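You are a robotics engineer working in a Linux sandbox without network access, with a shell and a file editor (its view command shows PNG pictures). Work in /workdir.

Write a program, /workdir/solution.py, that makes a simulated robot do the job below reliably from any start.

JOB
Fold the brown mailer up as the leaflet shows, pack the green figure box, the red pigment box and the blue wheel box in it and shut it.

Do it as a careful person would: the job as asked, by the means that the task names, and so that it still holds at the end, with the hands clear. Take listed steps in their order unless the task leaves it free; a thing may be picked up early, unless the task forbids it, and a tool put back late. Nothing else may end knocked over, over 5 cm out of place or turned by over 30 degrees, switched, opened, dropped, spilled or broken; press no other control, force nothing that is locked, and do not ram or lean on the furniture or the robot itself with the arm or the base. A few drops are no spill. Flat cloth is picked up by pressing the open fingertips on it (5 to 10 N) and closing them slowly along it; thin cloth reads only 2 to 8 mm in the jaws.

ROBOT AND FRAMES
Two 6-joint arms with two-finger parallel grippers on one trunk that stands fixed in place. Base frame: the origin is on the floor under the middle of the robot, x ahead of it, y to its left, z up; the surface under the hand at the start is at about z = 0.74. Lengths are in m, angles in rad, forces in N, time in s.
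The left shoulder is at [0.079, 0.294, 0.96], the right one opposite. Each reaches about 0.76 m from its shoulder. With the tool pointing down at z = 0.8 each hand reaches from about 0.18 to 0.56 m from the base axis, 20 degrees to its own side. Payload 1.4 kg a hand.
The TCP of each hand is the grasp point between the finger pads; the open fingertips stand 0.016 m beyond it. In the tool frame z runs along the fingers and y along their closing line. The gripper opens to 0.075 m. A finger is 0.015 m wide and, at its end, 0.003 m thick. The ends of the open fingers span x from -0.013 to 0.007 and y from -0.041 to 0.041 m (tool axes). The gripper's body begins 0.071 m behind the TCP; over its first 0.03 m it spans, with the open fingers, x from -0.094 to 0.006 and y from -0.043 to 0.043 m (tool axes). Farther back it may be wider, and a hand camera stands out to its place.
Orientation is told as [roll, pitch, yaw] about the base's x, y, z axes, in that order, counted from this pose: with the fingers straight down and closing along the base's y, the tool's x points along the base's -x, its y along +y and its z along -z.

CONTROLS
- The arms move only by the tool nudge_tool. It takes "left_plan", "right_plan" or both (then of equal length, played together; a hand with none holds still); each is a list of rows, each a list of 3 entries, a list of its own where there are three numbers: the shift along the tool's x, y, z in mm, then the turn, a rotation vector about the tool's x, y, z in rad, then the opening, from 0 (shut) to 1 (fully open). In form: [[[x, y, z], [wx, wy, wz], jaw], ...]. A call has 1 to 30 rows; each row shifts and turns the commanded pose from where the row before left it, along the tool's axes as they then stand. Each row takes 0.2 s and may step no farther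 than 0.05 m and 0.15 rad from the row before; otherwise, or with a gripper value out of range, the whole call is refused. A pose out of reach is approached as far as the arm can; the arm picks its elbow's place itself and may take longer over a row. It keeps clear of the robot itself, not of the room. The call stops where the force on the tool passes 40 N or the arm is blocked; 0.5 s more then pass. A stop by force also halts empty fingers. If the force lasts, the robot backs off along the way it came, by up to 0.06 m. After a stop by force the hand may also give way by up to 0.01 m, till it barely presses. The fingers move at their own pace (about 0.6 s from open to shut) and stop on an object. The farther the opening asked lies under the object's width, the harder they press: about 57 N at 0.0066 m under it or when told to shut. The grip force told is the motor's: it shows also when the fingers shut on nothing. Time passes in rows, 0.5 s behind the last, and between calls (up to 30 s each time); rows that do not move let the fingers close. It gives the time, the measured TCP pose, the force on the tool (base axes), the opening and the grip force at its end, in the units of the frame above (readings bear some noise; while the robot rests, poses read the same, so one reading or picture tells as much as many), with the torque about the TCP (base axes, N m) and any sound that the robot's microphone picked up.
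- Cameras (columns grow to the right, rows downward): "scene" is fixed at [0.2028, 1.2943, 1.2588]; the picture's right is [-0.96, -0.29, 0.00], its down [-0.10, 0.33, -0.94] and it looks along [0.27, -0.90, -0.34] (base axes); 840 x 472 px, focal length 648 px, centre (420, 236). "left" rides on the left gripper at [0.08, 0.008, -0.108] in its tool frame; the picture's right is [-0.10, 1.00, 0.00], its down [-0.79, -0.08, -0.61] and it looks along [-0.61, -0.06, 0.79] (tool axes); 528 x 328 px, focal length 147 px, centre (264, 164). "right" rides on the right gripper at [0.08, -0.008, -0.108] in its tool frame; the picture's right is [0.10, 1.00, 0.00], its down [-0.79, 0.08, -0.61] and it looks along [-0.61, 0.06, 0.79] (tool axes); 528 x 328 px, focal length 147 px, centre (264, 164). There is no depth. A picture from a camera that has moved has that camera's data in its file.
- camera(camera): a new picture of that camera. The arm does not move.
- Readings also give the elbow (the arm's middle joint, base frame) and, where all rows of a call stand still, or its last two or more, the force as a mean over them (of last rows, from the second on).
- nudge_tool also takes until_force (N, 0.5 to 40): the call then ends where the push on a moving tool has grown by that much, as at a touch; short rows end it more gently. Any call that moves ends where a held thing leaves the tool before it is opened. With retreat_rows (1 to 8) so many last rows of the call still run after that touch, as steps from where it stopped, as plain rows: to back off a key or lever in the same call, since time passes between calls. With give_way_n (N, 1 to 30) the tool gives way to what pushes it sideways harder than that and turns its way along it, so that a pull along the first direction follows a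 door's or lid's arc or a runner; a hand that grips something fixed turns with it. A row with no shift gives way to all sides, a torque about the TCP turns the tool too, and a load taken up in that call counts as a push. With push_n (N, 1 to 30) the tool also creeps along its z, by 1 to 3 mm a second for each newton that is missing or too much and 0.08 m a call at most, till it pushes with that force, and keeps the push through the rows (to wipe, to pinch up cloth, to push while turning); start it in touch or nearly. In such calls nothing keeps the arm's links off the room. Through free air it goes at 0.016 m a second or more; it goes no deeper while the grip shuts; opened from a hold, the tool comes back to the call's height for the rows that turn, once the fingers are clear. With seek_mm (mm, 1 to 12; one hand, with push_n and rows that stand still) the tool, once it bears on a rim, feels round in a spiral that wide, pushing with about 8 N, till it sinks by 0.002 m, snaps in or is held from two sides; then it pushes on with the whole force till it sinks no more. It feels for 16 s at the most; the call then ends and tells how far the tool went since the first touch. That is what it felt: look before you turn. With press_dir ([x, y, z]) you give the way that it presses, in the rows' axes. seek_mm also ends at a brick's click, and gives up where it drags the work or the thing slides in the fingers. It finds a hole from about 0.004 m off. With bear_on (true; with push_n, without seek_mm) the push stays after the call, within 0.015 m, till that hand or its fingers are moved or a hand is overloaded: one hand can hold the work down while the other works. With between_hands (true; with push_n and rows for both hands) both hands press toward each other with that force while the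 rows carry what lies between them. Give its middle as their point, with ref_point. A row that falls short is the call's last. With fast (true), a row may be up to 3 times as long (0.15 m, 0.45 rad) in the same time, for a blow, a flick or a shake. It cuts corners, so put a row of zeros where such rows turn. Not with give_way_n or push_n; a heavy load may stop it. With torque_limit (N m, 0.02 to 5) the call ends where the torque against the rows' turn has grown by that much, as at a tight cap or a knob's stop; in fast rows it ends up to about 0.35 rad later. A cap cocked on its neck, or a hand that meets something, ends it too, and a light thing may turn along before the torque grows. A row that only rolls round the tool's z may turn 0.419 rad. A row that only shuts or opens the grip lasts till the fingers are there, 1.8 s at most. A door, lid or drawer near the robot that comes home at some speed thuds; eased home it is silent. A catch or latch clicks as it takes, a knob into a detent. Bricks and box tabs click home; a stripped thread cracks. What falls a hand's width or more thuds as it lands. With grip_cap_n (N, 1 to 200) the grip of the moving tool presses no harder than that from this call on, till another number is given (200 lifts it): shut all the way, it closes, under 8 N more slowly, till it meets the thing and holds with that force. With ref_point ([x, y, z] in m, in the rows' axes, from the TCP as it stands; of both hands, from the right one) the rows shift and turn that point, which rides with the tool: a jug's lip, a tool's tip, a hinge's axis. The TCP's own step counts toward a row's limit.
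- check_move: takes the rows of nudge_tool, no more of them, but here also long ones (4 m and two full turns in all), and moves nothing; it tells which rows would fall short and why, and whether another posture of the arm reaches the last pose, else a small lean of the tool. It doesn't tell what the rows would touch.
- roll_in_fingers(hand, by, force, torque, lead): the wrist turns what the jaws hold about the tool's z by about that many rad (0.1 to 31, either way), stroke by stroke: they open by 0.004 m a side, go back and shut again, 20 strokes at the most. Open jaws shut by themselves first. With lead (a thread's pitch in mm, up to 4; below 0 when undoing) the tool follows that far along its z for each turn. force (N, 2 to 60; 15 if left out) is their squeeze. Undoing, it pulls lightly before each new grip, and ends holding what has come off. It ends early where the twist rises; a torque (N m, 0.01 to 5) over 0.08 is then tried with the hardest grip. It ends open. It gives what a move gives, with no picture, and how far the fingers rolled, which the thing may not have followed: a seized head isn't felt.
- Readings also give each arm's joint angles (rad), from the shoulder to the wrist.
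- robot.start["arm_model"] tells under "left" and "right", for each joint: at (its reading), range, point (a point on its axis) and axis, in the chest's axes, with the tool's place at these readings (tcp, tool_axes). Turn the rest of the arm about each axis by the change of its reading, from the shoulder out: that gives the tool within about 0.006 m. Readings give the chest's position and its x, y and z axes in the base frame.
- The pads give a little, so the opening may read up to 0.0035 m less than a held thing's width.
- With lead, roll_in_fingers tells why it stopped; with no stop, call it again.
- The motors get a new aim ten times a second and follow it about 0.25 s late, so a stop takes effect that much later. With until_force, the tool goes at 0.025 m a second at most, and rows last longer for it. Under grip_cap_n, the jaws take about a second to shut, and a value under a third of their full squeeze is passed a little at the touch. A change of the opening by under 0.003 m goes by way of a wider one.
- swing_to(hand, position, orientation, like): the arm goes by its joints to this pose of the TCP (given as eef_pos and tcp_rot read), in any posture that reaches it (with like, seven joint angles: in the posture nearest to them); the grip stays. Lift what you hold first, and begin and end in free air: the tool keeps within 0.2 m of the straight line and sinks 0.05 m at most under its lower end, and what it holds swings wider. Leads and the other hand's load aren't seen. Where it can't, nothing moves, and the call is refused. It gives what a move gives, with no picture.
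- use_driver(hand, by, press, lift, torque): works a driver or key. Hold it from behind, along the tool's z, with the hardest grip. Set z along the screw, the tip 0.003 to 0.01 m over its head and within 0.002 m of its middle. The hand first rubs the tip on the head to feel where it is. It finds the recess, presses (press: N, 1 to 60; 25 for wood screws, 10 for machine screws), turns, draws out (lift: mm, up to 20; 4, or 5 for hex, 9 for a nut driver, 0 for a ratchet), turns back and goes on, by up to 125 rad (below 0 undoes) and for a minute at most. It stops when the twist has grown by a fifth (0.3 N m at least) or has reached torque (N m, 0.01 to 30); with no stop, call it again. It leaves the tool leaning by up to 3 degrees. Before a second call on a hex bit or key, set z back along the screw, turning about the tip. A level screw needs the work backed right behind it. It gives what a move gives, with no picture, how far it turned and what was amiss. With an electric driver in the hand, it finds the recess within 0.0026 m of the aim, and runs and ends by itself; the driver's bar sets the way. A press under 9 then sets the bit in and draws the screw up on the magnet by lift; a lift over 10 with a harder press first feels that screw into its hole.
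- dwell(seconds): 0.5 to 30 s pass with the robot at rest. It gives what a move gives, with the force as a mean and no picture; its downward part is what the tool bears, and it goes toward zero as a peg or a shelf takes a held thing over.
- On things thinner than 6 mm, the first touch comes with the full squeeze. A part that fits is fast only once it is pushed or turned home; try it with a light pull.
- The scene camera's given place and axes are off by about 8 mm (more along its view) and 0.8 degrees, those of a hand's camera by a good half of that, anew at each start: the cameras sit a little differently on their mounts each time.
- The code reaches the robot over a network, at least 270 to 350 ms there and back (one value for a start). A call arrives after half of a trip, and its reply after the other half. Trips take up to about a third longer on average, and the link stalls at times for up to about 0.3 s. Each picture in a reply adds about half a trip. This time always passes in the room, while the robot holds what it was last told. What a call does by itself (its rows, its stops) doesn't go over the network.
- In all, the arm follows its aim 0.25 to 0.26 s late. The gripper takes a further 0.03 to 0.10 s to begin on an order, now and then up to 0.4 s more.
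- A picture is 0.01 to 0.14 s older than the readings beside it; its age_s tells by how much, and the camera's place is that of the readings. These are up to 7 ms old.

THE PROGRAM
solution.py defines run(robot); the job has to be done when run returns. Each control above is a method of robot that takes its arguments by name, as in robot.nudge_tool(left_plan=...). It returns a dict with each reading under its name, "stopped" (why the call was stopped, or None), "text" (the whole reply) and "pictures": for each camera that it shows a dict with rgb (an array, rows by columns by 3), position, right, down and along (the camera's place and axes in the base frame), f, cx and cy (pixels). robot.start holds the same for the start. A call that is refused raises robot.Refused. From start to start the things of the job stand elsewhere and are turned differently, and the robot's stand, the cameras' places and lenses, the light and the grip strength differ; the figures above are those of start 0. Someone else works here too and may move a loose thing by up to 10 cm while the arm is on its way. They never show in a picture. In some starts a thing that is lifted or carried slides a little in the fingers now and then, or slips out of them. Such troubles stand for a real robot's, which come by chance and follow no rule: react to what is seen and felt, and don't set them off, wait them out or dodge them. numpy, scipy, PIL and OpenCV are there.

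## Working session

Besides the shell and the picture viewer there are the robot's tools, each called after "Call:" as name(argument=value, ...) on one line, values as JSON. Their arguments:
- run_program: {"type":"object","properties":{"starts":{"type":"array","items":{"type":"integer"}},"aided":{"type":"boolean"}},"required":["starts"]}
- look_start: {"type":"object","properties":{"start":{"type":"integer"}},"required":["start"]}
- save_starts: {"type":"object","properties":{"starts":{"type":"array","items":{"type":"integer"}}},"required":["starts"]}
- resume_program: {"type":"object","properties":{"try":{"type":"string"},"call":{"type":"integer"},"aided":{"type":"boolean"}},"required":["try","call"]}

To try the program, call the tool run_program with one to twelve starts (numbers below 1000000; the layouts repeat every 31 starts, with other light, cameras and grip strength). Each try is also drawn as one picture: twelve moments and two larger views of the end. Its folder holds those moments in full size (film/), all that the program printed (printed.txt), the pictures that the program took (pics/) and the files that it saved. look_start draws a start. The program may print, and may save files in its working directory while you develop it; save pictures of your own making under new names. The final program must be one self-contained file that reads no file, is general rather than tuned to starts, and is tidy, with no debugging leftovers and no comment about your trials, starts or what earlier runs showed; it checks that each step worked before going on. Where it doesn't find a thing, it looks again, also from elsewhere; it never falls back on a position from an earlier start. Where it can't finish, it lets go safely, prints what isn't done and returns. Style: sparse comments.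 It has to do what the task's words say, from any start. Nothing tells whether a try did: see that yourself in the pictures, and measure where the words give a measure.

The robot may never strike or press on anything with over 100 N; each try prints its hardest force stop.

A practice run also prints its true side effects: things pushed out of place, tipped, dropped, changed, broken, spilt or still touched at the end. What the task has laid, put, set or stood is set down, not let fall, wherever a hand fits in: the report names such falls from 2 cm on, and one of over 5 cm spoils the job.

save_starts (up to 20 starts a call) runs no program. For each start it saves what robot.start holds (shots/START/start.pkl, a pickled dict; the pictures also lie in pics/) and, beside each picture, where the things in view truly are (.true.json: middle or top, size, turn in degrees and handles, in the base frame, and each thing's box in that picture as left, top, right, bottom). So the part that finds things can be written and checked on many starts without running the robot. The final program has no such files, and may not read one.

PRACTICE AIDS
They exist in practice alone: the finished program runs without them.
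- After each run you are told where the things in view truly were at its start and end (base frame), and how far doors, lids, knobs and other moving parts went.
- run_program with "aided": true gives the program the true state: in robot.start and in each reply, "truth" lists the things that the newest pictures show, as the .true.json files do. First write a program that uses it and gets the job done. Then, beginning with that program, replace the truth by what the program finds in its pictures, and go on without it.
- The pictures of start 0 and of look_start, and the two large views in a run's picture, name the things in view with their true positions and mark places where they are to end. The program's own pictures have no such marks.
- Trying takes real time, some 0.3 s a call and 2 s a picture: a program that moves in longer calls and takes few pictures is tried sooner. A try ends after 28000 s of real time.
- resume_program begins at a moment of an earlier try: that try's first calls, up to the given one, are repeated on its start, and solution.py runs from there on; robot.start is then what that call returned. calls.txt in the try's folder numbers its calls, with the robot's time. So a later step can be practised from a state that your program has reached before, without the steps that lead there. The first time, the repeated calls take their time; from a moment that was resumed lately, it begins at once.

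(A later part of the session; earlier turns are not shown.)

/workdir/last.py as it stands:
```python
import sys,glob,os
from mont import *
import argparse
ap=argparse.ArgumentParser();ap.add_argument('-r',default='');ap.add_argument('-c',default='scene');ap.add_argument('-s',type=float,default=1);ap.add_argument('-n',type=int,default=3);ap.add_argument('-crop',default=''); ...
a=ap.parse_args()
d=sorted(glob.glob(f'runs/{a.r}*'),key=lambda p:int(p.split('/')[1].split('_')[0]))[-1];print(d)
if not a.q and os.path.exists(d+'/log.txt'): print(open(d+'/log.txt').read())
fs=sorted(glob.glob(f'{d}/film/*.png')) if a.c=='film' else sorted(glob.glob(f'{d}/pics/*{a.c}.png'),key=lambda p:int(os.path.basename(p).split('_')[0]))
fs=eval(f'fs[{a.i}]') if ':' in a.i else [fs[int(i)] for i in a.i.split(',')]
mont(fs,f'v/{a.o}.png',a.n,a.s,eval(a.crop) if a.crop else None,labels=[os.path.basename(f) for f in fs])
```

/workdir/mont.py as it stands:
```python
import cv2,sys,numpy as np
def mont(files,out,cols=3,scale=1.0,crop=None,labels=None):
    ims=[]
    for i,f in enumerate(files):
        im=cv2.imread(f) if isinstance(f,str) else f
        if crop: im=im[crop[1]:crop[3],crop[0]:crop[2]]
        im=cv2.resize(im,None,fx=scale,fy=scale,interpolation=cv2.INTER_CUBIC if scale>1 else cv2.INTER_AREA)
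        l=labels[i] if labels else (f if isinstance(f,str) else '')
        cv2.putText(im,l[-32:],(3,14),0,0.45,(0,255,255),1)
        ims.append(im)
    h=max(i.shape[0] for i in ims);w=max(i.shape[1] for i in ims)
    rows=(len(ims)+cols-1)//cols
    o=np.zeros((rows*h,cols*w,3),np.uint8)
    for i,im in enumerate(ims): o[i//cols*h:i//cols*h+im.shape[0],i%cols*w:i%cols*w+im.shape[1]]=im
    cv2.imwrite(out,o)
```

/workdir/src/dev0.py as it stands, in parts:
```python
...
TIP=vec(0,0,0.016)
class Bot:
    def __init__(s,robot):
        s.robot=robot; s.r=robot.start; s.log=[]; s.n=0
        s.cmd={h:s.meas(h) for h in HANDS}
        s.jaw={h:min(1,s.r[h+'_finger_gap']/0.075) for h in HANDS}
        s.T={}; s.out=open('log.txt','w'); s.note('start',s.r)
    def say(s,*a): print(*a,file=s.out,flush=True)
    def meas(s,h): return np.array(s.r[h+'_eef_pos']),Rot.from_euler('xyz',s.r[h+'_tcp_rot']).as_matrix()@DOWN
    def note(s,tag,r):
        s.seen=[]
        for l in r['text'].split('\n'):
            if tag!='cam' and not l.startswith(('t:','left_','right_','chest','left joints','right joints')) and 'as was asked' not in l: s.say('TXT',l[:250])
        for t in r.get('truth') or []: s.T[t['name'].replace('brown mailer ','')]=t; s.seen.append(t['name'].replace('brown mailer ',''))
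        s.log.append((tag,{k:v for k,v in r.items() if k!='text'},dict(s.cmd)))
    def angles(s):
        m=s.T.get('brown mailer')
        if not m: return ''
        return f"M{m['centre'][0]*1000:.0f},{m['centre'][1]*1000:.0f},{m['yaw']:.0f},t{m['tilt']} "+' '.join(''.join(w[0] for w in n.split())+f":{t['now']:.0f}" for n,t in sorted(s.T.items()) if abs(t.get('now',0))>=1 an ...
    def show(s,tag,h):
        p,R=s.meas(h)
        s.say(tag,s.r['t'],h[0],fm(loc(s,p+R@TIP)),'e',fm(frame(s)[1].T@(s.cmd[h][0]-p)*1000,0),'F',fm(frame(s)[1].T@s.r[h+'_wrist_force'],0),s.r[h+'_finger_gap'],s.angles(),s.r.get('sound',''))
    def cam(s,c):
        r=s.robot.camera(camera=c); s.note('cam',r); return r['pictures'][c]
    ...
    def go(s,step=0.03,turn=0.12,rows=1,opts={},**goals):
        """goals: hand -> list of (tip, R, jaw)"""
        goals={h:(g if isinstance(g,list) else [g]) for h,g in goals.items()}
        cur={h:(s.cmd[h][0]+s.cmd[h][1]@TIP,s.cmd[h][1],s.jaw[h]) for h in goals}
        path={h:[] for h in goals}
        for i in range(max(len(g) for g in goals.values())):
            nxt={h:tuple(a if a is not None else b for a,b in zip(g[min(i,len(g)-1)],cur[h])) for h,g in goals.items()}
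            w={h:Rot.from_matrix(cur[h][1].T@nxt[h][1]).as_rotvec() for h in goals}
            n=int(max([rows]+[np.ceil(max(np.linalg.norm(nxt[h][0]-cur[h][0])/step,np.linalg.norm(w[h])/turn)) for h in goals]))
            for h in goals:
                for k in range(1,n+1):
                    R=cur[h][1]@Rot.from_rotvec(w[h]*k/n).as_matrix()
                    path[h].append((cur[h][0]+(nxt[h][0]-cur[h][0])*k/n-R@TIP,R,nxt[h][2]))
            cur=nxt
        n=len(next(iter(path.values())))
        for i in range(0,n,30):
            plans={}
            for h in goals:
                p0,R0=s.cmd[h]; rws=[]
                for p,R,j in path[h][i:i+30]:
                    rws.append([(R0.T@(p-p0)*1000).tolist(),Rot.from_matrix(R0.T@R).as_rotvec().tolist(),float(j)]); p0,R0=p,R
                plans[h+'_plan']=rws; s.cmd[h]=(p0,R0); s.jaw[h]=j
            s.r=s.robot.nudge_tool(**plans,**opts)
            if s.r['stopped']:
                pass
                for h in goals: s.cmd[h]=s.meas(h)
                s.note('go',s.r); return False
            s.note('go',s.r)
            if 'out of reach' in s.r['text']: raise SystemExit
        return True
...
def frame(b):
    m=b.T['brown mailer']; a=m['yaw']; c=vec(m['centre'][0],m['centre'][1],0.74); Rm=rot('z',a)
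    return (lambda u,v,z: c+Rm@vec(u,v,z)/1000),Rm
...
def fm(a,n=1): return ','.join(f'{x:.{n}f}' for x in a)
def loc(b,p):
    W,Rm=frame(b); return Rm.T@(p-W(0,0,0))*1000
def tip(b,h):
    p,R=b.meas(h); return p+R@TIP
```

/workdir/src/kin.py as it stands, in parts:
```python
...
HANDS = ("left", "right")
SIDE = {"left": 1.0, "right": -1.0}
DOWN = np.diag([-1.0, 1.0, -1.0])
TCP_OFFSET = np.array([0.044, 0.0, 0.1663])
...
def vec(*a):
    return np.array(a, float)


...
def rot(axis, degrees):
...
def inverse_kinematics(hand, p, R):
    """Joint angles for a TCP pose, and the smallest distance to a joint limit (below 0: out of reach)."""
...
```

Call:
run_program(starts=[26], aided=true)

```text
start 26: the program ran to its end; ended at 157 s after 90 calls; force stops 0; side effects: mailer is still touched; picture: runs/010_start26/film.png
truly, at the start (base frame, m): brown mailer middle [0.42, 0.134, 0.741], turned -91.0 degrees; green figure box middle [0.544, -0.091, 0.748], turned -75.0 degrees; brown mailer inside top [0.424, 0.134, 0.743], turned -91.0 degrees; red pigment box middle [0.266, -0.082, 0.748], turned -80.0 degrees; blue wheel box middle [0.561, -0.29, 0.748], turned -114.0 degrees; brown mailer right inner wall middle [0.417, -0.085, 0.741], turned to 0.0 degrees (shut 90.0, open 0.0); brown mailer front wall middle [0.322, 0.135, 0.741], turned to 0.0 degrees (shut 90.0, open 0.0); brown mailer right wall top middle [0.418, -0.046, 0.741], turned to 0.0 degrees (shut 90.0, open 0.0); brown mailer right outer wall middle [0.418, -0.006, 0.741], turned to 0.0 degrees (shut 90.0, open 0.0); brown mailer right front ear middle [0.322, 0.007, 0.741], turned to -0.0 degrees (shut 90.0, open 0.0); brown mailer left front ear middle [0.325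, 0.263, 0.741], turned to -0.0 degrees (shut 90.0, open 0.0); brown mailer left outer wall middle [0.422, 0.274, 0.741], turned to 0.0 degrees (shut 90.0, open 0.0); brown mailer right back ear middle [0.515, 0.005, 0.741], turned to 0.0 degrees (shut 90.0, open 0.0); brown mailer back wall middle [0.518, 0.133, 0.741], turned to -0.0 degrees (shut 90.0, open 0.0); brown mailer left wall top middle [0.422, 0.314, 0.741], turned to 0.0 degrees (shut 90.0, open 0.0); brown mailer left back ear middle [0.518, 0.26, 0.741], turned to 0.0 degrees (shut 90.0, open 0.0)
truly, at the end (base frame, m): brown mailer middle [0.423, 0.137, 0.741], turned -91.0 degrees; green figure box middle [0.544, -0.091, 0.748], turned -75.0 degrees; brown mailer inside top [0.427, 0.137, 0.743], turned -91.0 degrees; red pigment box middle [0.266, -0.082, 0.748], turned -80.0 degrees; blue wheel box middle [0.561, -0.29, 0.748], turned -114.0 degrees; brown mailer right outer wall middle [0.42, -0.003, 0.742], turned to 0.0 degrees (shut 90.0, open 0.0); brown mailer right back ear middle [0.517, 0.007, 0.742], turned to 0.0 degrees (shut 90.0, open 0.0); brown mailer right wall top middle [0.419, -0.043, 0.742], turned to -0.0 degrees (shut 90.0, open 0.0); brown mailer front wall middle [0.325, 0.139, 0.742], turned to -0.0 degrees (shut 90.0, open 0.0); brown mailer left front ear middle [0.329, 0.267, 0.742], turned to -0.0 degrees (shut 90.0, open 0.0); brown mailer back wall middle [0.521, 0.135, 0.741], turned to 0.0 degrees (shut 90.0, open 0.0); brown mailer right inner wall middle [0.418, -0.082, 0.742], turned to -0.0 degrees (shut 90.0, open 0.0); brown mailer right front ear middle [0.323, 0.012, 0.742], turned to 0.0 degrees (shut 90.0, open 0.0); brown mailer right lid wing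 middle [0.615, 0.014, 0.742], turned to 0.0 degrees (shut 90.0, open 0.0); brown mailer left outer wall middle [0.426, 0.277, 0.742], turned to -0.0 degrees (shut 90.0, open 0.0); brown mailer lid middle [0.617, 0.133, 0.742], turned to -0.0 degrees (shut 90.0, open 0.0)
truly, parts that move: brown mailer right inner wall turns from 90 (shut) to 0 (open) degrees: 0 at the start, 0 to 0 on the way, -0 at the end; brown mailer front wall turns from 90 (shut) to 0 (open) degrees: 0 at the start, 0 to 0 on the way, -0 at the end; brown mailer right wall top turns from 90 (shut) to 0 (open) degrees: 0 at the start, 0 to 0 on the way, -0 at the end; brown mailer right outer wall turns from 90 (shut) to 0 (open) degrees: 0 at the start, 0 to 0 on the way, 0 at the end; brown mailer right front ear turns from 90 (shut) to 0 (open) degrees: -0 at the start, -0 to -0 on the way, 0 at the end; brown mailer left front ear turns from 90 (shut) to 0 (open) degrees: -0 at the start, -0 to -0 on the way, -0 at the end; brown mailer left outer wall turns from 90 (shut) to 0 (open) degrees: 0 at the start, 0 to 0 on the way, -0 at the end; brown mailer right back ear turns from 90 (shut) to 0 (open) degrees: 0 at the start, 0 to 0 on the way, 0 at the end
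```

```bash
cd /workdir; python3 last.py -c scene -i 1: -s 1 -n 3 -crop 250,100,700,450
```

```text
runs/010_start26
press 9.3 r 89.3,33.6,6.2 e 1,-3,-36 F 3,-3,13 0.0 M420,134,-91,t0  
{'stopped': None, 'text': "left hand would fall short: row 4 (row 4: the arm would meet the robot's body; short by 0.048 m and 0.0 rad; no clear posture reaches the last pose from here)", 'left hand would fall short': "row 4 (row 4: the arm would meet the robot's body; short by 0.048 m and 0.0 rad; no clear posture reaches the last pose from here)", 'truth': [{'name': 'brown mailer', 'centre': [0.42, 0.134, 0.741], 'size': [0.206, 0.123, 0.003], 'yaw': -91.0, 'tilt': 0, 'foot_top_z': [0.74, 0.743]}, {'name': 'green figure box', 'centre': [0.544, -0.091, 0.748], 'size': [0.1, 0.055, 0.016], 'yaw': -75.0, 'tilt': 0, 'foot_top_z': [0.74, 0.756]}, {'name': 'brown mailer inside', 'top': [0.424, 0.134, 0.743], 'size': [0.162, 0.096], 'yaw': -91.0}, {'name': 'red pigment box', 'centre': [0.266, -0.082, 0.748], 'size': [0.09, 0.05, 0.016], 'yaw': -80.0, 'tilt': 0, 'foot_top_z': [0.74, 0.756]}, {'name': 'blue wheel box', 'centre': [0.561, -0.29, 0.748], 'size': [0.08, 0.046, 0.016], 'yaw': -114.0, 'tilt': 0, 'foot_top_z': [0.74, 0.756]}, {'name': 'brown mailer right outer wall', 'centre': [0.418, -0.006, 0.741], 'moves': 'turns', 'axis': [-1.0, 0.01, 0.0], 'pivot': [0.419, 0.031, 0.741], 'now': 0.0, 'shut_open': [90.0, 0.0]}, {'name': 'brown mailer right back ear', 'centre': [0.515, 0.005, 0.741], 'handles': [[0.511, -0.017, 0.742]], 'moves': 'turns', 'axis': [-1.0, 0.01, 0.0], 'pivot': [0.517, 0.033, 0.741], 'now': 0.0, 'shut_open': [90.0, 0.0]}, {'name': 'brown mailer right wall top', 'centre': [0.418, -0.046, 0.742], 'moves': 'turns', 'axis': [-1.0, 0.01, 0.0], 'pivot': [0.418, -0.042, 0.742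], 'now': -0.0, 'shut_open': [90.0, 0.0]}, {'name': 'brown mailer back wall', 'centre': [0.518, 0.133, 0.741], 'moves': 'turns', 'axis': [-0.01, -1.0, 0.0], 'pivot': [0.482, 0.133, 0.741], 'now': 0.0, 'shut_open': [90.0, 0.0]}, {'name': 'brown mailer right inner wall', 'centre': [0.417, -0.085, 0.742], 'handles': [[0.417, -0.114, 0.742]], 'moves': 'turns', 'axis': [-1.0, 0.01, 0.0], 'pivot': [0.418, -0.049, 0.742], 'now': -0.0, 'shut_open': [90.0, 0.0]}, {'name': 'brown mailer right front ear', 'centre': [0.322, 0.007, 0.742], 'handles': [[0.325, -0.014, 0.742]], 'moves': 'turns', 'axis': [-1.0, 0.01, 0.0], 'pivot': [0.32, 0.035, 0.742], 'now': 0.0, 'shut_open': [90.0, 0.0]}, {'name': 'brown mailer left front ear', 'centre': [0.325, 0.263, 0.742], 'handles': [[0.329, 0.284, 0.742]], 'moves': 'turns', 'axis': [1.0, -0.01, 0.0], 'pivot': [0.323, 0.235, 0.742], 'now': -0.0, 'shut_open': [90.0, 0.0]}, {'name': 'brown mailer right lid wing', 'centre': [0.613, 0.012, 0.742], 'handles': [[0.625, -0.017, 0.742]], 'moves': 'turns', 'axis': [-1.0, 0.01, 0.0], 'pivot': [0.612, 0.039, 0.742], 'now': 0.0, 'shut_open': [90.0, 0.0]}, {'name': 'brown mailer front wall', 'centre': [0.322, 0.135, 0.742], 'moves': 'turns', 'axis': [0.01, 1.0, 0.0], 'pivot': [0.359, 0.135, 0.742], 'now': -0.0, 'shut_open': [90.0, 0.0]}, {'name': 'brown mailer left wall top', 'centre': [0.422, 0.314, 0.742], 'moves': 'turns', 'axis': [1.0, -0.01, 0.0], 'pivot': [0.422, 0.31, 0.742], 'now': -0.0, 'shut_open': [90.0, 0.0]}, {'name': 'brown mailer left outer wall', 'centre': [0.422, 0.274, 0.742], 'moves': 'turns', 'axis': [1.0, -0.01, 0.0], 'pivot': [0.421, 0.237, 0.742], 'now': -0.0, 'shut_open': [90.0, 0.0]}], 'pictures': {}} 0.34229516983032227
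slide 17.6 l -61.2,-142.0,0.1 e 1,28,-1 F 0,-9,20 0.0 M420,134,-91,t0  
lift 20.2 l -57.2,-119.2,21.6 e 0,4,3 F 0,-1,-0 0.0 M422,135,-92,t0  
arc 45 22.6 l -57.6,-107.6,35.6 e 0,4,3 F 1,0,-1 0.0 M422,135,-92,t0  
back 25 24.3 l -58.2,-122.7,28.0 e 1,-0,0 F 0,1,0 0.0 M422,135,-92,t0  
off 25.6 l -55.2,-152.8,28.7 e -1,-0,1 F -0,-0,-2 0.0 M422,135,-92,t0  
wait 31.5 l -54.9,-153.1,28.6 e -1,0,1 F -0,0,-0 0.0 M422,135,-92,t0  
slide 37.1 l -57.3,-146.5,0.1 e 0,30,-1 F -0,-9,20 0.0 M422,135,-92,t0  
lift 39.7 l -59.1,-119.3,21.7 e 2,4,3 F 1,-1,-1 0.0 M422,135,-92,t0  
arc 90 46.4 l -58.3,-68.9,54.6 e 0,2,-1 F 0,-1,0 0.0 M422,135,-92,t0  
back 70 48.1 l -60.7,-91.5,58.0 e 3,1,2 F -1,0,-0 0.0 M422,135,-92,t0  
back 40 49.3 l -57.3,-116.3,42.2 e 0,1,-0 F 0,1,-1 0.0 M422,135,-92,t0  
off 50.5 l -55.6,-153.9,33.0 e -1,1,-3 F 0,1,-0 0.0 M422,135,-92,t0  
wait 56.4 l -54.7,-153.9,32.9 e -1,1,-3 F -0,-0,0 0.0 M422,136,-92,t0  
slide 62.1 l -59.9,-144.3,0.4 e 2,29,-2 F -1,-8,17 0.0 M422,136,-91,t0  
lift 64.7 l -58.7,-117.2,22.3 e 1,3,3 F 1,0,-1 0.0 M422,136,-91,t0  
arc 120 74.4 l -59.4,-42.0,49.5 e 1,2,-3 F -1,-2,1 0.0 M422,136,-91,t0  
back 100 76.3 l -58.9,-58.4,62.7 e 1,1,0 F 0,1,-0 0.0 M422,136,-91,t0  
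back 70 77.5 l -59.3,-91.6,59.0 e 1,2,1 F -0,-0,-0 0.0 M422,136,-91,t0  
off 80.0 l -59.1,-152.8,31.6 e 1,1,-2 F -0,1,-0 0.0 M422,136,-91,t0  
wait 85.9 l -59.3,-153.3,31.3 e 1,1,-1 F 1,1,-0 0.0 M422,136,-91,t0  
slide 91.5 l -60.2,-144.8,0.1 e 2,29,-1 F 0,-8,16 0.0 M422,136,-91,t0  
lift 94.1 l -59.1,-120.5,22.1 e 1,6,3 F 0,0,-1 0.0 M422,136,-91,t0  
arc 150 106.7 l -59.6,-23.6,30.2 e 2,4,-2 F -0,-1,-1 0.0 M422,136,-91,t0  
back 130 108.5 l -59.0,-29.2,48.8 e 1,1,1 F -1,1,0 0.0 M423,136,-91,t0  
back 100 109.7 l -58.5,-55.6,64.1 e 1,-3,-1 F 1,2,-1 0.0 M423,136,-91,t0  
off 113.4 l -58.0,-154.6,29.7 e 0,2,0 F 1,-0,-1 0.0 M423,136,-91,t0  
wait 119.2 l -57.1,-154.8,29.6 e 0,2,0 F 0,1,-1 0.0 M423,137,-91,t0  
slide 124.8 l -58.3,-147.2,0.1 e 1,31,-1 F -0,-9,19 0.0 M423,137,-91,t0  
lift 127.5 l -57.8,-118.8,22.0 e 1,4,3 F 0,1,-0 0.0 M423,137,-91,t0  
arc 165 141.4 l -59.3,-19.0,18.5 e 2,4,-3 F -1,-1,0 0.0 M423,137,-91,t0  
flat 143.1 l -58.2,-16.1,2.8 e 1,-2,-8 F 0,-0,2 0.0 M423,137,-91,t0  
back 155 145.1 l -60.3,-12.9,26.7 e 3,2,1 F -0,0,0 0.0 M423,137,-91,t0  
back 125 146.3 l -57.6,-30.3,50.7 e 1,-3,2 F -1,1,-1 0.0 M423,137,-91,t0  
off 151.1 l -57.1,-155.3,30.8 e 0,2,-1 F -1,1,-0 0.0 M423,137,-91,t0  
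wait 157.0 l -57.2,-155.8,30.7 e 0,3,-1 F 1,1,0 0.0 M423,137,-91,t0  
```

View /workdir/v/a.png

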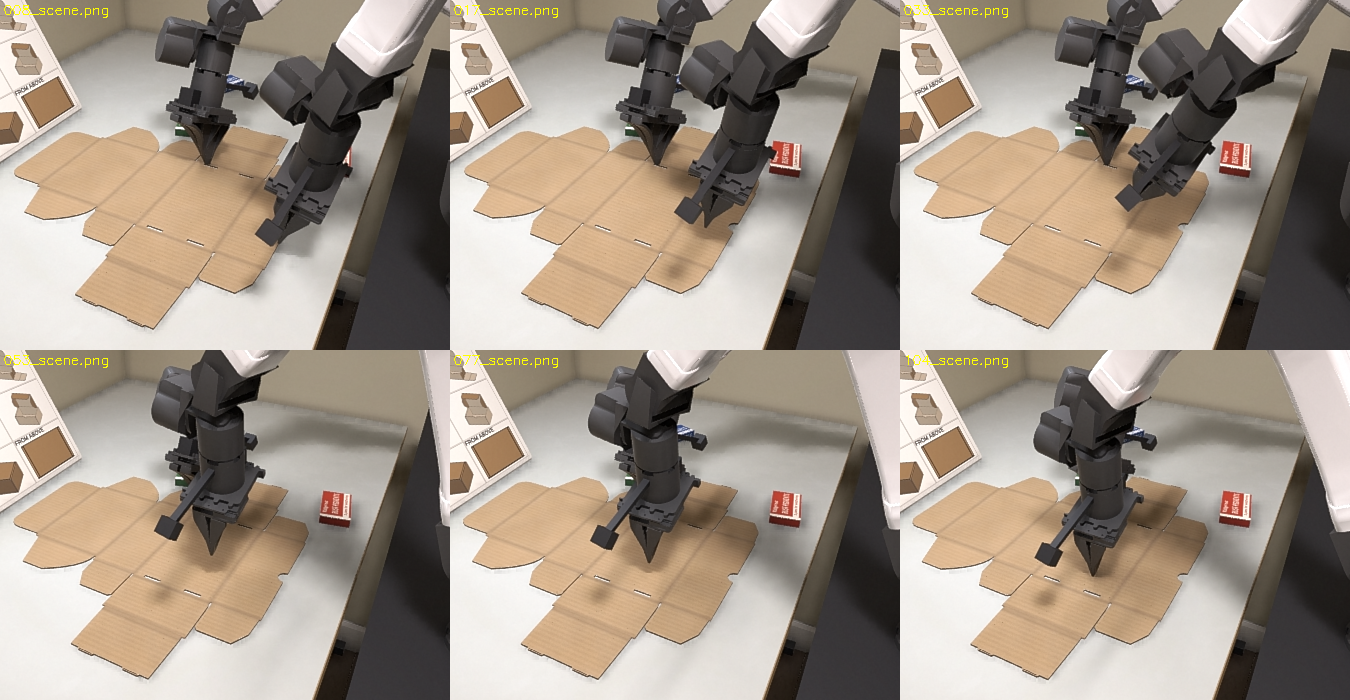

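```bash
cd /workdir; cat >> src/kin.py <<'E'


def forward_kinematics(hand, q):
    """TCP position and rotation, with a point on each joint's axis and the axes."""
    s = SIDE[hand]
    d = np.degrees(q)
    Z = rot("z", -s * d[0])
    points = [vec(0.06, 0.3 * s, 0.96)]
    points.append(points[0] + Z[:, 0] * 0.02)
    for length, pitch in ((0.264, d[1]), (0.2523, d[1] + d[2] - np.degrees(0.2403)), (0.074, d[1:4].sum())):
        A = Z @ rot("y", pitch)
        points.append(points[-1] + A[:, 2] * length)
    R = A @ rot("x", s * (90 - d[4])) @ rot("z", -s * d[5])
    axes = [vec(0, 0, -s), Z[:, 1], Z[:, 1], Z[:, 1], -s * A[:, 0], -s * R[:, 2]]
    return points[-1] + R @ TCP_OFFSET, R, np.array(points + points[-1:]), np.array(axes)
E
python3 - <<'E'
import sys,pickle;sys.path.insert(0,'src')
from kin import *
np.set_printoptions(precision=4,suppress=True)
X=[];Y=[]
for run in ('008_start13','010_start26'):
  for tag,r,c in pickle.load(open(f'runs/{run}/log.pkl','rb')):
    if 't' not in r: continue
    for h in HANDS:
        q=np.delete(r[h+'_joint angles'],2); p,R,P,A=forward_kinematics(h,q)
        qc,_=inverse_kinematics(h,*c[h])
        tau=np.cross(A,p-P)@r[h+'_wrist_force']+A@r[h+'_moment']
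        X.append(-tau);Y.append(qc-q); e=p-r[h+'_eef_pos']
X=np.array(X);Y=np.array(Y);print(e)
for j in range(6):
    k=np.polyfit(X[:,j],Y[:,j],1);free=np.abs(X).max(1)<0.7
    print(j,'K',1/k[0],k[1],'res',np.std(Y[:,j]-np.polyval(k,X[:,j])),'tau',X[:,j].min().round(2),X[:,j].max().round(2),'free',np.percentile(Y[free,j],[2,25,50,75,98]))
E
```

```text
[-0.0001  0.0003  0.    ]
0 K 80.5505834125599 -0.0005713948738008568 res 0.004509572153467392 tau -0.87 3.69 free [-0.0113 -0.0047 -0.002   0.0017  0.0079]
1 K 77.06090215857978 0.002845592573639954 res 0.008914701435026403 tau -0.45 5.93 free [-0.0165 -0.0017  0.0058  0.0128  0.0225]
2 K 95.9789415972881 -0.0018724244025077252 res 0.007402559860612575 tau -1.2 2.45 free [-0.0201 -0.0103 -0.0048  0.0031  0.0128]
3 K 14.273093045747373 -0.006522023296379411 res 0.017336280975949935 tau -1.64 0.57 free [-0.0249 -0.0073  0.0008  0.0069  0.0135]
4 K 15.060211366357 -0.002466571211436354 res 0.009619268956654011 tau -1.26 0.57 free [-0.0146 -0.0072 -0.0015  0.003   0.008 ]
5 K 13.20797685961749 -0.0025304801745722506 res 0.004750961189601849 tau -0.37 0.31 free [-0.013  -0.009  -0.0051  0.0001  0.0059]
```

```bash
cd /workdir; python3 - <<'E'
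s=open('src/dev0.py').read()
a=s.index('        """goals'); e=s.index("        n=len(next(iter(path")
s=s[:a]+'''        goals={h:(g if isinstance(g,list) else [g]) for h,g in goals.items()}
        cur={h:s.aim[h] for h in goals}
        path={h:[] for h in goals}
        for i in range(max(len(g) for g in goals.values())):
            nxt={}
            for h,g in goals.items():
                g=g[min(i,len(g)-1)]
                nxt[h]=tuple(a if a is not None else b for a,b in zip(g[:3],cur[h]))+(np.asarray(g[3],float) if len(g)>3 else np.zeros(3),)
            w={h:Rot.from_matrix(cur[h][1].T@nxt[h][1]).as_rotvec() for h in goals}
            n=int(max([rows]+[np.ceil(max(np.linalg.norm(nxt[h][0]-cur[h][0])/step,np.linalg.norm(w[h])/turn,np.linalg.norm(nxt[h][3]-cur[h][3])/3)) for h in goals]))
            for h in goals:
                for k in range(1,n+1):
                    R=cur[h][1]@Rot.from_rotvec(w[h]*k/n).as_matrix()
                    t=cur[h][0]+(nxt[h][0]-cur[h][0])*k/n; F=cur[h][3]+(nxt[h][3]-cur[h][3])*k/n
                    q,m=inverse_kinematics(h,t-R@TIP,R)
                    if m<0.01: s.say('IK',h,q.round(2),t); raise SystemExit
                    s.play[h]=np.clip(s.play[h]+(q-s.q[h])*2,-PLAY,PLAY); s.q[h]=q
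                    _,_,P,A=forward_kinematics(h,q)
                    p,R,_,_=forward_kinematics(h,q+s.play[h]+np.cross(A,t-P)@F/STIFF)
                    path[h].append((p,R,nxt[h][2]))
            cur=nxt
        s.aim.update(cur)
'''+s[e:]
s=s.replace("        s.T={};","        s.aim={h:(tip(s,h),s.cmd[h][1],s.jaw[h],np.zeros(3)) for h in HANDS}; s.play={h:np.zeros(6) for h in HANDS}; s.q={h:inverse_kinematics(h,*s.cmd[h])[0] for h in HANDS}\n        s.T={};")
s=s.replace("class Bot","STIFF=vec(80,80,80,13,13,13);PLAY=vec(.006,.012,.011,.008,.007,.005)\nclass Bot")
s=s.replace("(s.cmd[h][0]-p)*1000","(s.aim[h][0]-p-R@TIP)*1000")
s=s.replace("dict(s.cmd)))","dict(s.cmd),dict(s.q)))")
open('src/dev0.py','w').write(s)
E
cat > exp/e4.py <<'E'
def cs(a): return np.cos(np.radians(a)),np.sin(np.radians(a))
def main(b):
    W,Rm=frame(b)
    RR=Rm@rot('y',25)@rot('z',160)@DOWN;D=rot('y',-0)@DOWN
    RL=Rm@rot('x',12)@D
    b.go(left=(W(-166,-100,120),RL,0));b.go(right=(W(92,30,25),RR,0));b.show('above','right')
    b.go(right=[(W(92,30,4),None,None),(None,None,None,[0,0,-12])],step=.006); b.show(f'press','right')
    U=-80
    for amax in (45,90,120,150,175):
        b.go(left=(W(U,-146,20),RL,0))
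        b.go(left=(W(U,-146,0),RL,0,[0,0,-1]),step=.006)
        if amax==45 or b.T['front wall']['now']<8:
            b.go(left=[(W(U,-136,0),None,None,[0,0,-1]),(None,None,None,Rm@[0,7,-1])],step=.004); b.show('slide','left')
            b.go(left=[(W(U,-61.5-75*cs(a)[0],75*cs(a)[1]),None,None,Rm@[0,6*cs(a)[0],-4*cs(a)[1]]) for a in (10,20,30)],step=.005); b.show('lift','left')
            if b.T['front wall']['now']<8: return
            b.go(left=(W(U,-146,25),None,None));b.show('rel','left')
            b.go(left=(W(U,-146,0),RL,0,[0,0,-1]),step=.006)
            b.go(left=[(W(U,-136,0),None,None,[0,0,-1]),(None,None,None,Rm@[0,7,-1])],step=.004); b.show('slide','left')
            b.go(left=[(W(U,-61.5-75*cs(a)[0],75*cs(a)[1]),None,None,Rm@[0,6*cs(a)[0],-4*cs(a)[1]]) for a in (10,20,30)],step=.005); b.show('lift','left')
        b.go(left=[(W(U,-61.5-58*cs(a)[0]-3*cs(a)[1],58*cs(a)[1]+2),Rm@rot('x',25 if a<120 else 0)@rot('y',-15)@D,None) for a in range(45,amax+1,15)],step=.008)
        b.show(f'arc {amax}','left')
        if amax==175: b.go(left=(W(U,-15,6),None,None,[0,0,-3]),step=.006);b.show('flat','left')
        b.cam('scene')
        b.go(left=[(W(U,-61.5-62*cs(a)[0]-5*cs(a)[1],62*cs(a)[1]+2),Rm@rot('x',25)@rot('y',-15)@D,None) for a in range(amax-20,20,-30)],step=.02)
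        b.go(left=(W(U,-150,30),None,None)); b.show('off','left')
        b.go(left=(None,None,None),rows=25); b.show('wait','left')
E
cat src/kin.py src/dev0.py exp/e4.py > solution.py
```

```text
(no output)
```

Call:
run_program(starts=[26], aided=true)

```text
start 26: the program ran to its end; ended at 17 s after 7 calls; force stops 0; side effects: mailer is still touched; picture: runs/011_start26/film.png
truly, at the start (base frame, m): brown mailer middle [0.42, 0.134, 0.741], turned -91.0 degrees; green figure box middle [0.544, -0.091, 0.748], turned -75.0 degrees; brown mailer inside top [0.424, 0.134, 0.743], turned -91.0 degrees; red pigment box middle [0.266, -0.082, 0.748], turned -80.0 degrees; blue wheel box middle [0.561, -0.29, 0.748], turned -114.0 degrees; brown mailer right inner wall middle [0.417, -0.085, 0.741], turned to 0.0 degrees (shut 90.0, open 0.0); brown mailer front wall middle [0.322, 0.135, 0.741], turned to 0.0 degrees (shut 90.0, open 0.0); brown mailer right wall top middle [0.418, -0.046, 0.741], turned to 0.0 degrees (shut 90.0, open 0.0); brown mailer right outer wall middle [0.418, -0.006, 0.741], turned to 0.0 degrees (shut 90.0, open 0.0); brown mailer right front ear middle [0.322, 0.007, 0.741], turned to -0.0 degrees (shut 90.0, open 0.0); brown mailer left front ear middle [0.325, 0.263, 0.741], turned to -0.0 degrees (shut 90.0, open 0.0); brown mailer left outer wall middle [0.422, 0.274, 0.741], turned to 0.0 degrees (shut 90.0, open 0.0); brown mailer right back ear middle [0.515, 0.005, 0.741], turned to 0.0 degrees (shut 90.0, open 0.0); brown mailer back wall middle [0.518, 0.133, 0.741], turned to -0.0 degrees (shut 90.0, open 0.0); brown mailer left wall top middle [0.422, 0.314, 0.741], turned to 0.0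 degrees (shut 90.0, open 0.0); brown mailer left back ear middle [0.518, 0.26, 0.741], turned to 0.0 degrees (shut 90.0, open 0.0)
truly, at the end (base frame, m): brown mailer middle [0.42, 0.134, 0.741], turned -91.0 degrees; green figure box middle [0.544, -0.091, 0.748], turned -75.0 degrees; brown mailer inside top [0.424, 0.134, 0.743], turned -91.0 degrees; red pigment box middle [0.266, -0.082, 0.748], turned -80.0 degrees; blue wheel box middle [0.561, -0.29, 0.748], turned -114.0 degrees; brown mailer right outer wall middle [0.418, -0.006, 0.742], turned to 0.0 degrees (shut 90.0, open 0.0); brown mailer right back ear middle [0.515, 0.005, 0.741], turned to 0.0 degrees (shut 90.0, open 0.0); brown mailer left front ear middle [0.326, 0.263, 0.742], turned to 0.0 degrees (shut 90.0, open 0.0); brown mailer right wall top middle [0.418, -0.046, 0.742], turned to -0.0 degrees (shut 90.0, open 0.0); brown mailer front wall middle [0.323, 0.135, 0.742], turned to -0.0 degrees (shut 90.0, open 0.0); brown mailer right inner wall middle [0.417, -0.085, 0.742], turned to -0.0 degrees (shut 90.0, open 0.0); brown mailer back wall middle [0.518, 0.132, 0.741], turned to 0.0 degrees (shut 90.0, open 0.0); brown mailer right front ear middle [0.322, 0.008, 0.742], turned to 0.3 degrees (shut 90.0, open 0.0); brown mailer left outer wall middle [0.422, 0.274, 0.742], turned to -0.0 degrees (shut 90.0, open 0.0); brown mailer left wall top middle [0.423, 0.314, 0.742], turned to -0.0 degrees (shut 90.0, open 0.0); brown mailer right lid wing middle [0.613, 0.012, 0.741], turned to 0.0 degrees (shut 90.0, open 0.0)
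truly, parts that move: brown mailer right inner wall turns from 90 (shut) to 0 (open) degrees: 0 at the start, 0 to 0 on the way, -0 at the end; brown mailer front wall turns from 90 (shut) to 0 (open) degrees: 0 at the start, 0 to 0 on the way, -0 at the end; brown mailer right wall top turns from 90 (shut) to 0 (open) degrees: 0 at the start, 0 to 0 on the way, -0 at the end; brown mailer right outer wall turns from 90 (shut) to 0 (open) degrees: 0 at the start, 0 to 0 on the way, 0 at the end; brown mailer right front ear turns from 90 (shut) to 0 (open) degrees: -0 at the start, -0 to 0.3 on the way, 0.3 at the end; brown mailer left front ear turns from 90 (shut) to 0 (open) degrees: -0 at the start, -0 to -0 on the way, 0 at the end; brown mailer left outer wall turns from 90 (shut) to 0 (open) degrees: 0 at the start, 0 to 0 on the way, -0 at the end; brown mailer right back ear turns from 90 (shut) to 0 (open) degrees: 0 at the start, 0 to 0 on the way, 0 at the end
```

```bash
cd /workdir; python3 last.py -c scene -i 0: -s 1 -n 3 -crop 250,100,700,450
```

```text
runs/011_start26
above 6.5 r 89.8,30.6,28.4 e 2,-1,-3 F 2,-2,0 0.0 M420,134,-91,t0  
press 8.9 r 92.9,27.1,4.7 e -1,3,-1 F 0,-0,16 0.0 M420,134,-91,t0  
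slide 14.4 l -65.0,-93.7,14.7 e -15,-42,-15 F -1,-0,0 0.0 M420,134,-91,t0  
lift 17.0 l -69.4,-96.5,47.3 e -11,-30,-10 F 1,-0,-1 0.0 M420,134,-91,t0  
```

```bash
cd /workdir; cat > exp/e4.py <<'E'
def cs(a): return np.cos(np.radians(a)),np.sin(np.radians(a))
def main(b):
    W,Rm=frame(b)
    RR=Rm@rot('y',25)@rot('z',160)@DOWN;D=rot('y',-0)@DOWN
    RL=Rm@rot('x',12)@D
    b.go(left=(W(-166,-100,120),RL,0));b.go(right=(W(92,30,25),RR,0))
    b.go(right=[(W(92,30,4),None,None),(None,None,None,[0,0,-14])],step=.006)
    U=-50
    def st(): return fm(loc(b,tip(b,'left'))[1:])+' F'+fm((Rm.T@b.r['left_wrist_force'])[1:],0)
    def lift(tilt,fz,fh,top):
        W,Rm=frame(b);o=[]
        RL=Rm@rot('x',tilt)@D
        b.go(left=(W(U,-144,15),RL,0))
        b.go(left=(W(U,-144,0),RL,0,[0,0,-3]),step=.006);o.append(st())
        z=loc(b,tip(b,'left'))[2]
        b.go(left=[(None,None,None,[0,0,-fz]),(W(U,-135,z),None,None,Rm@[0,fz,-fz]),(None,None,None,Rm@[0,fz+fh,-fz])],step=.004);o.append(st())
        b.go(left=[(W(U,-61.5-75*cs(a)[0],z+75*cs(a)[1]),None,None,Rm@[0,fh*cs(a)[0],-fh*.7*cs(a)[1]]) for a in np.linspace(0,top,4)[1:]],step=.005);o.append(st())
        b.say(tilt,fz,fh,' | '.join(o),b.angles())
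        return b.T['front wall']['now']>4
    good=[]
    for tilt in (0,8,20,40,60):
        for fz,fh in ((1,3),(2.5,5)):
            if lift(tilt,fz,fh,10): good.append((tilt,fz,fh))
            W,Rm=frame(b)
            b.go(left=(W(U,-150,20),None,None)); b.say('   rel',b.angles())
            if b.T['front wall']['now']>.6: b.go(left=[(W(U,-120,25),None,None),(W(U,-120,3),None,None,[0,0,-3]),(W(U,-120,25),None,None)],step=.015)
        if tilt==40: break
    for amax in (45,90,120,150,175):
        W,Rm=frame(b)
        if b.T['front wall']['now']<12:
            for g in good:
                if lift(*g,35): break
            b.go(left=(W(U,-146,25),None,None));b.show('rel','left')
        b.go(left=(W(U,-146,20),RL,0))
        b.go(left=(W(U,-146,2),Rm@rot('x',35)@D,0),step=.006)
        b.go(left=[(W(U,-120,6),None,None)]+[(W(U,-61.5-58*cs(a)[0]-3*cs(a)[1],58*cs(a)[1]+2),Rm@rot('x',25 if a<120 else 0)@rot('y',-15)@D,None) for a in range(30,amax+1,15)],step=.008)
        b.show(f'arc {amax}','left')
        if amax==175: b.go(left=(W(U,-15,6),None,None,[0,0,-3]),step=.006);b.show('flat','left')
        b.cam('scene')
        b.go(left=[(W(U,-61.5-62*cs(a)[0]-5*cs(a)[1],62*cs(a)[1]+2),Rm@rot('x',25)@rot('y',-15)@D,None) for a in range(amax-20,20,-30)],step=.02)
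        b.go(left=(W(U,-150,30),None,None)); b.show('off','left')
        b.go(left=(None,None,None),rows=25); b.show('wait','left')
E
cat src/kin.py src/dev0.py exp/e4.py > solution.py
```

```text
(no output)
```

Call:
run_program(starts=[26], aided=true)

```text
start 26: the program ran to its end; ended at 56 s after 35 calls; force stops 1, the hardest at 40 N; side effects: mailer is still touched; picture: runs/012_start26/film.png
truly, at the start (base frame, m): brown mailer middle [0.42, 0.134, 0.741], turned -91.0 degrees; green figure box middle [0.544, -0.091, 0.748], turned -75.0 degrees; brown mailer inside top [0.424, 0.134, 0.743], turned -91.0 degrees; red pigment box middle [0.266, -0.082, 0.748], turned -80.0 degrees; blue wheel box middle [0.561, -0.29, 0.748], turned -114.0 degrees; brown mailer right inner wall middle [0.417, -0.085, 0.741], turned to 0.0 degrees (shut 90.0, open 0.0); brown mailer front wall middle [0.322, 0.135, 0.741], turned to 0.0 degrees (shut 90.0, open 0.0); brown mailer right wall top middle [0.418, -0.046, 0.741], turned to 0.0 degrees (shut 90.0, open 0.0); brown mailer right outer wall middle [0.418, -0.006, 0.741], turned to 0.0 degrees (shut 90.0, open 0.0); brown mailer right front ear middle [0.322, 0.007, 0.741], turned to -0.0 degrees (shut 90.0, open 0.0); brown mailer left front ear middle [0.325, 0.263, 0.741], turned to -0.0 degrees (shut 90.0, open 0.0); brown mailer left outer wall middle [0.422, 0.274, 0.741], turned to 0.0 degrees (shut 90.0, open 0.0); brown mailer right back ear middle [0.515, 0.005, 0.741], turned to 0.0 degrees (shut 90.0, open 0.0); brown mailer back wall middle [0.518, 0.133, 0.741], turned to -0.0 degrees (shut 90.0, open 0.0); brown mailer left wall top middle [0.422, 0.314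, 0.741], turned to 0.0 degrees (shut 90.0, open 0.0); brown mailer left back ear middle [0.518, 0.26, 0.741], turned to 0.0 degrees (shut 90.0, open 0.0)
truly, at the end (base frame, m): brown mailer middle [0.435, 0.134, 0.741], turned -95.0 degrees; green figure box middle [0.544, -0.091, 0.748], turned -75.0 degrees; brown mailer inside top [0.439, 0.134, 0.743], turned -95.0 degrees; red pigment box middle [0.266, -0.082, 0.748], turned -80.0 degrees; blue wheel box middle [0.561, -0.29, 0.748], turned -114.0 degrees; brown mailer right outer wall middle [0.424, -0.006, 0.741], turned to 0.0 degrees (shut 90.0, open 0.0); brown mailer right back ear middle [0.522, -0.001, 0.742], turned to 1.1 degrees (shut 90.0, open 0.0); brown mailer right wall top middle [0.421, -0.045, 0.741], turned to 0.0 degrees (shut 90.0, open 0.0); brown mailer front wall middle [0.338, 0.142, 0.741], turned to 0.0 degrees (shut 90.0, open 0.0); brown mailer left front ear middle [0.349, 0.269, 0.742], turned to 0.0 degrees (shut 90.0, open 0.0); brown mailer right inner wall middle [0.418, -0.085, 0.742], turned to -0.0 degrees (shut 90.0, open 0.0); brown mailer back wall middle [0.533, 0.126, 0.741], turned to 0.0 degrees (shut 90.0, open 0.0); brown mailer right front ear middle [0.329, 0.014, 0.742], turned to 1.1 degrees (shut 90.0, open 0.0); brown mailer right lid wing middle [0.62, -0.001, 0.742], turned to 1.1 degrees (shut 90.0, open 0.0); brown mailer left outer wall middle [0.447, 0.273, 0.742], turned to 0.2 degrees (shut 90.0, open 0.0); brown mailer lid middle [0.629, 0.118, 0.741], turned to -0.0 degrees (shut 90.0, open 0.0)
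truly, parts that move: brown mailer right inner wall turns from 90 (shut) to 0 (open) degrees: 0 at the start, 0 to 0 on the way, -0 at the end; brown mailer front wall turns from 90 (shut) to 0 (open) degrees: 0 at the start, 0 to 4.8 on the way, 0 at the end; brown mailer right wall top turns from 90 (shut) to 0 (open) degrees: 0 at the start, 0 to 0 on the way, 0 at the end; brown mailer right outer wall turns from 90 (shut) to 0 (open) degrees: 0 at the start, 0 to 3.3 on the way, 0 at the end; brown mailer right front ear turns from 90 (shut) to 0 (open) degrees: -0 at the start, -0 to 2.7 on the way, 1.1 at the end; brown mailer left front ear turns from 90 (shut) to 0 (open) degrees: -0 at the start, -0.1 to -0 on the way, 0 at the end; brown mailer left outer wall turns from 90 (shut) to 0 (open) degrees: 0 at the start, -0.4 to 0.5 on the way, 0.2 at the end; brown mailer right back ear turns from 90 (shut) to 0 (open) degrees: 0 at the start, 0 to 3.1 on the way, 1.1 at the end
```

```bash
cd /workdir; python3 last.py -c scene -i 0: -s 1 -n 3 -crop 250,100,700,450
```

```text
runs/012_start26
0 1 3 -146.0,-0.1 F-1,11 | -133.8,0.2 F-3,1 | -133.2,13.5 F-3,-2 M421,134,-91,t3 fw:4 rbe:3 rfe:2 rlw:2 row:3
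   rel M421,134,-91,t0 rbe:1 rfe:1 rlw:1
0 2.5 5 -147.9,0.0 F-1,10 | -133.4,2.0 F-5,-0 | -133.3,14.2 F-3,-1 M425,136,-93,t3 fw:5 rbe:3 rfe:3 rlw:3 row:3
   rel M425,136,-93,t0 rbe:1 rfe:1 rlw:1
TXT stops so far: 1, the hardest at 40 N
TXT stopped in row 3 (left hand): the force on the tool passed its limit at 40 N (the readings are from after the stop); the commanded pose is now the measured one
TXT stops so far: 1, the hardest at 40 N
TXT stops so far: 1, the hardest at 40 N
8 1 3 -146.9,1.1 F0,1 | -121.3,6.4 F-1,0 | -124.1,18.1 F1,-1 M431,135,-94,t0 rbe:1 rfe:1 rlw:1
TXT stops so far: 1, the hardest at 40 N
   rel M431,135,-94,t0 rbe:1 rfe:1 rlw:1
TXT stops so far: 1, the hardest at 40 N
TXT stops so far: 1, the hardest at 40 N
TXT stops so far: 1, the hardest at 40 N
TXT stops so far: 1, the hardest at 40 N
8 2.5 5 -153.4,-0.1 F-3,11 | -99.8,10.0 F-0,0 | -110.0,22.6 F0,-0 M435,134,-95,t0 rbe:1 rfe:1 rlw:1
TXT stops so far: 1, the hardest at 40 N
   rel M435,134,-95,t0 rbe:1 rfe:1 rlw:1
TXT stops so far: 1, the hardest at 40 N
TXT stops so far: 1, the hardest at 40 N
TXT stops so far: 1, the hardest at 40 N
TXT stops so far: 1, the hardest at 40 N
20 1 3 -155.6,0.1 F-3,13 | -153.0,0.8 F-13,17 | -121.2,20.0 F-1,-1 M435,134,-95,t0 rbe:1 rfe:1 rlw:1
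TXT stops so far: 1, the hardest at 40 N
   rel M435,134,-95,t0 rbe:1 rfe:1 rlw:1
TXT stops so far: 1, the hardest at 40 N
TXT stops so far: 1, the hardest at 40 N
TXT stops so far: 1, the hardest at 40 N
TXT stops so far: 1, the hardest at 40 N
20 2.5 5 -151.3,0.1 F-7,15 | -100.7,14.9 F0,1 | -108.3,26.4 F-1,-0 M435,134,-95,t0 rbe:1 rfe:1 rlw:1
TXT stops so far: 1, the hardest at 40 N
   rel M435,134,-95,t0 rbe:1 rfe:1 rlw:1
TXT stops so far: 1, the hardest at 40 N
TXT left hand out of reach, approached as far as the arm can: row 1 (row 1: the arm would meet the robot's body; short by 0.007 m and 0.017 rad)
TXT stops so far: 1, the hardest at 40 N
```

```bash
cd /workdir; sed -i "s/'left joints','right joints'))/'left joints','right joints','stops so far'))/" src/dev0.py; cat > exp/e4.py <<'E'
def cs(a): return np.cos(np.radians(a)),np.sin(np.radians(a))
def main(b):
    W,Rm=frame(b)
    RR=Rm@rot('y',40)@rot('z',110)@DOWN;D=rot('y',-0)@DOWN
    RL=Rm@D
    b.go(left=(W(-166,-100,120),RL,0));b.go(right=(W(40,0,25),RR,0))
    b.go(right=[(W(40,0,4),None,None),(None,None,None,[0,0,-16])],step=.006)
    U=-70
    def st(): return fm(loc(b,tip(b,'left'))[1:])+' F'+fm((Rm.T@b.r['left_wrist_force'])[1:],1)
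    def lift(fh,top):
        W,Rm=frame(b);o=[]
        b.go(left=(W(U,-142,12),RL,0))
        z=5
        for i in range(8):
            b.go(left=(W(U,-142,z),RL,0),step=.004);o.append(st())
            if loc(b,tip(b,'left'))[2]<0.7: break
            z-=min(3,loc(b,tip(b,'left'))[2])
        b.go(left=[(W(U,-135,z),None,None),(None,None,None,Rm@[0,fh,-1])],step=.004);o.append(st())
        b.say(' | '.join(o))
        for a in (8,16,24,32,40):
            b.go(left=[(W(U,-61.5-75*cs(a)[0],z+75*cs(a)[1]),None,None,Rm@[0,fh*cs(a)[0],1-fh*.7*cs(a)[1]])]*3,step=.005);b.say(a,st(),b.angles())
        return b.T['front wall']['now']>4
    def away():
        b.go(left=(W(U,-148,30),RL,None)); b.show('off','left')
        b.go(left=(None,None,None),rows=25); b.show('wait','left')
    for amax in (45,90,120,150,175):
        W,Rm=frame(b)
        if b.T['front wall']['now']<12:
            if not lift(4,35): return
            away()
        b.go(left=(W(U,-146,4),Rm@rot('x',15)@D,0),step=.01)
        for a in range(30,amax+1,15):
            b.go(left=[(W(U,-61.5-58*cs(a)[0]-3*cs(a)[1],58*cs(a)[1]+2-(15 if a<70 else 0)),Rm@rot('x',20 if a<120 else 0)@rot('y',-20)@D,None)]*3,step=.008)
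            if a>amax-40:b.say('arc',a,st(),b.angles())
        if amax==175: b.go(left=(W(U,-15,6),None,None,[0,0,-3]),step=.006);b.show('flat','left')
        b.cam('scene')
        b.go(left=[(W(U,-61.5-62*cs(a)[0]-10*cs(a)[1],62*cs(a)[1]+2),Rm@rot('x',15)@rot('y',-20)@D,None) for a in range(amax-20,20,-30)],step=.02)
        away()
E
cat src/kin.py src/dev0.py exp/e4.py > solution.py
```

```text
(no output)
```

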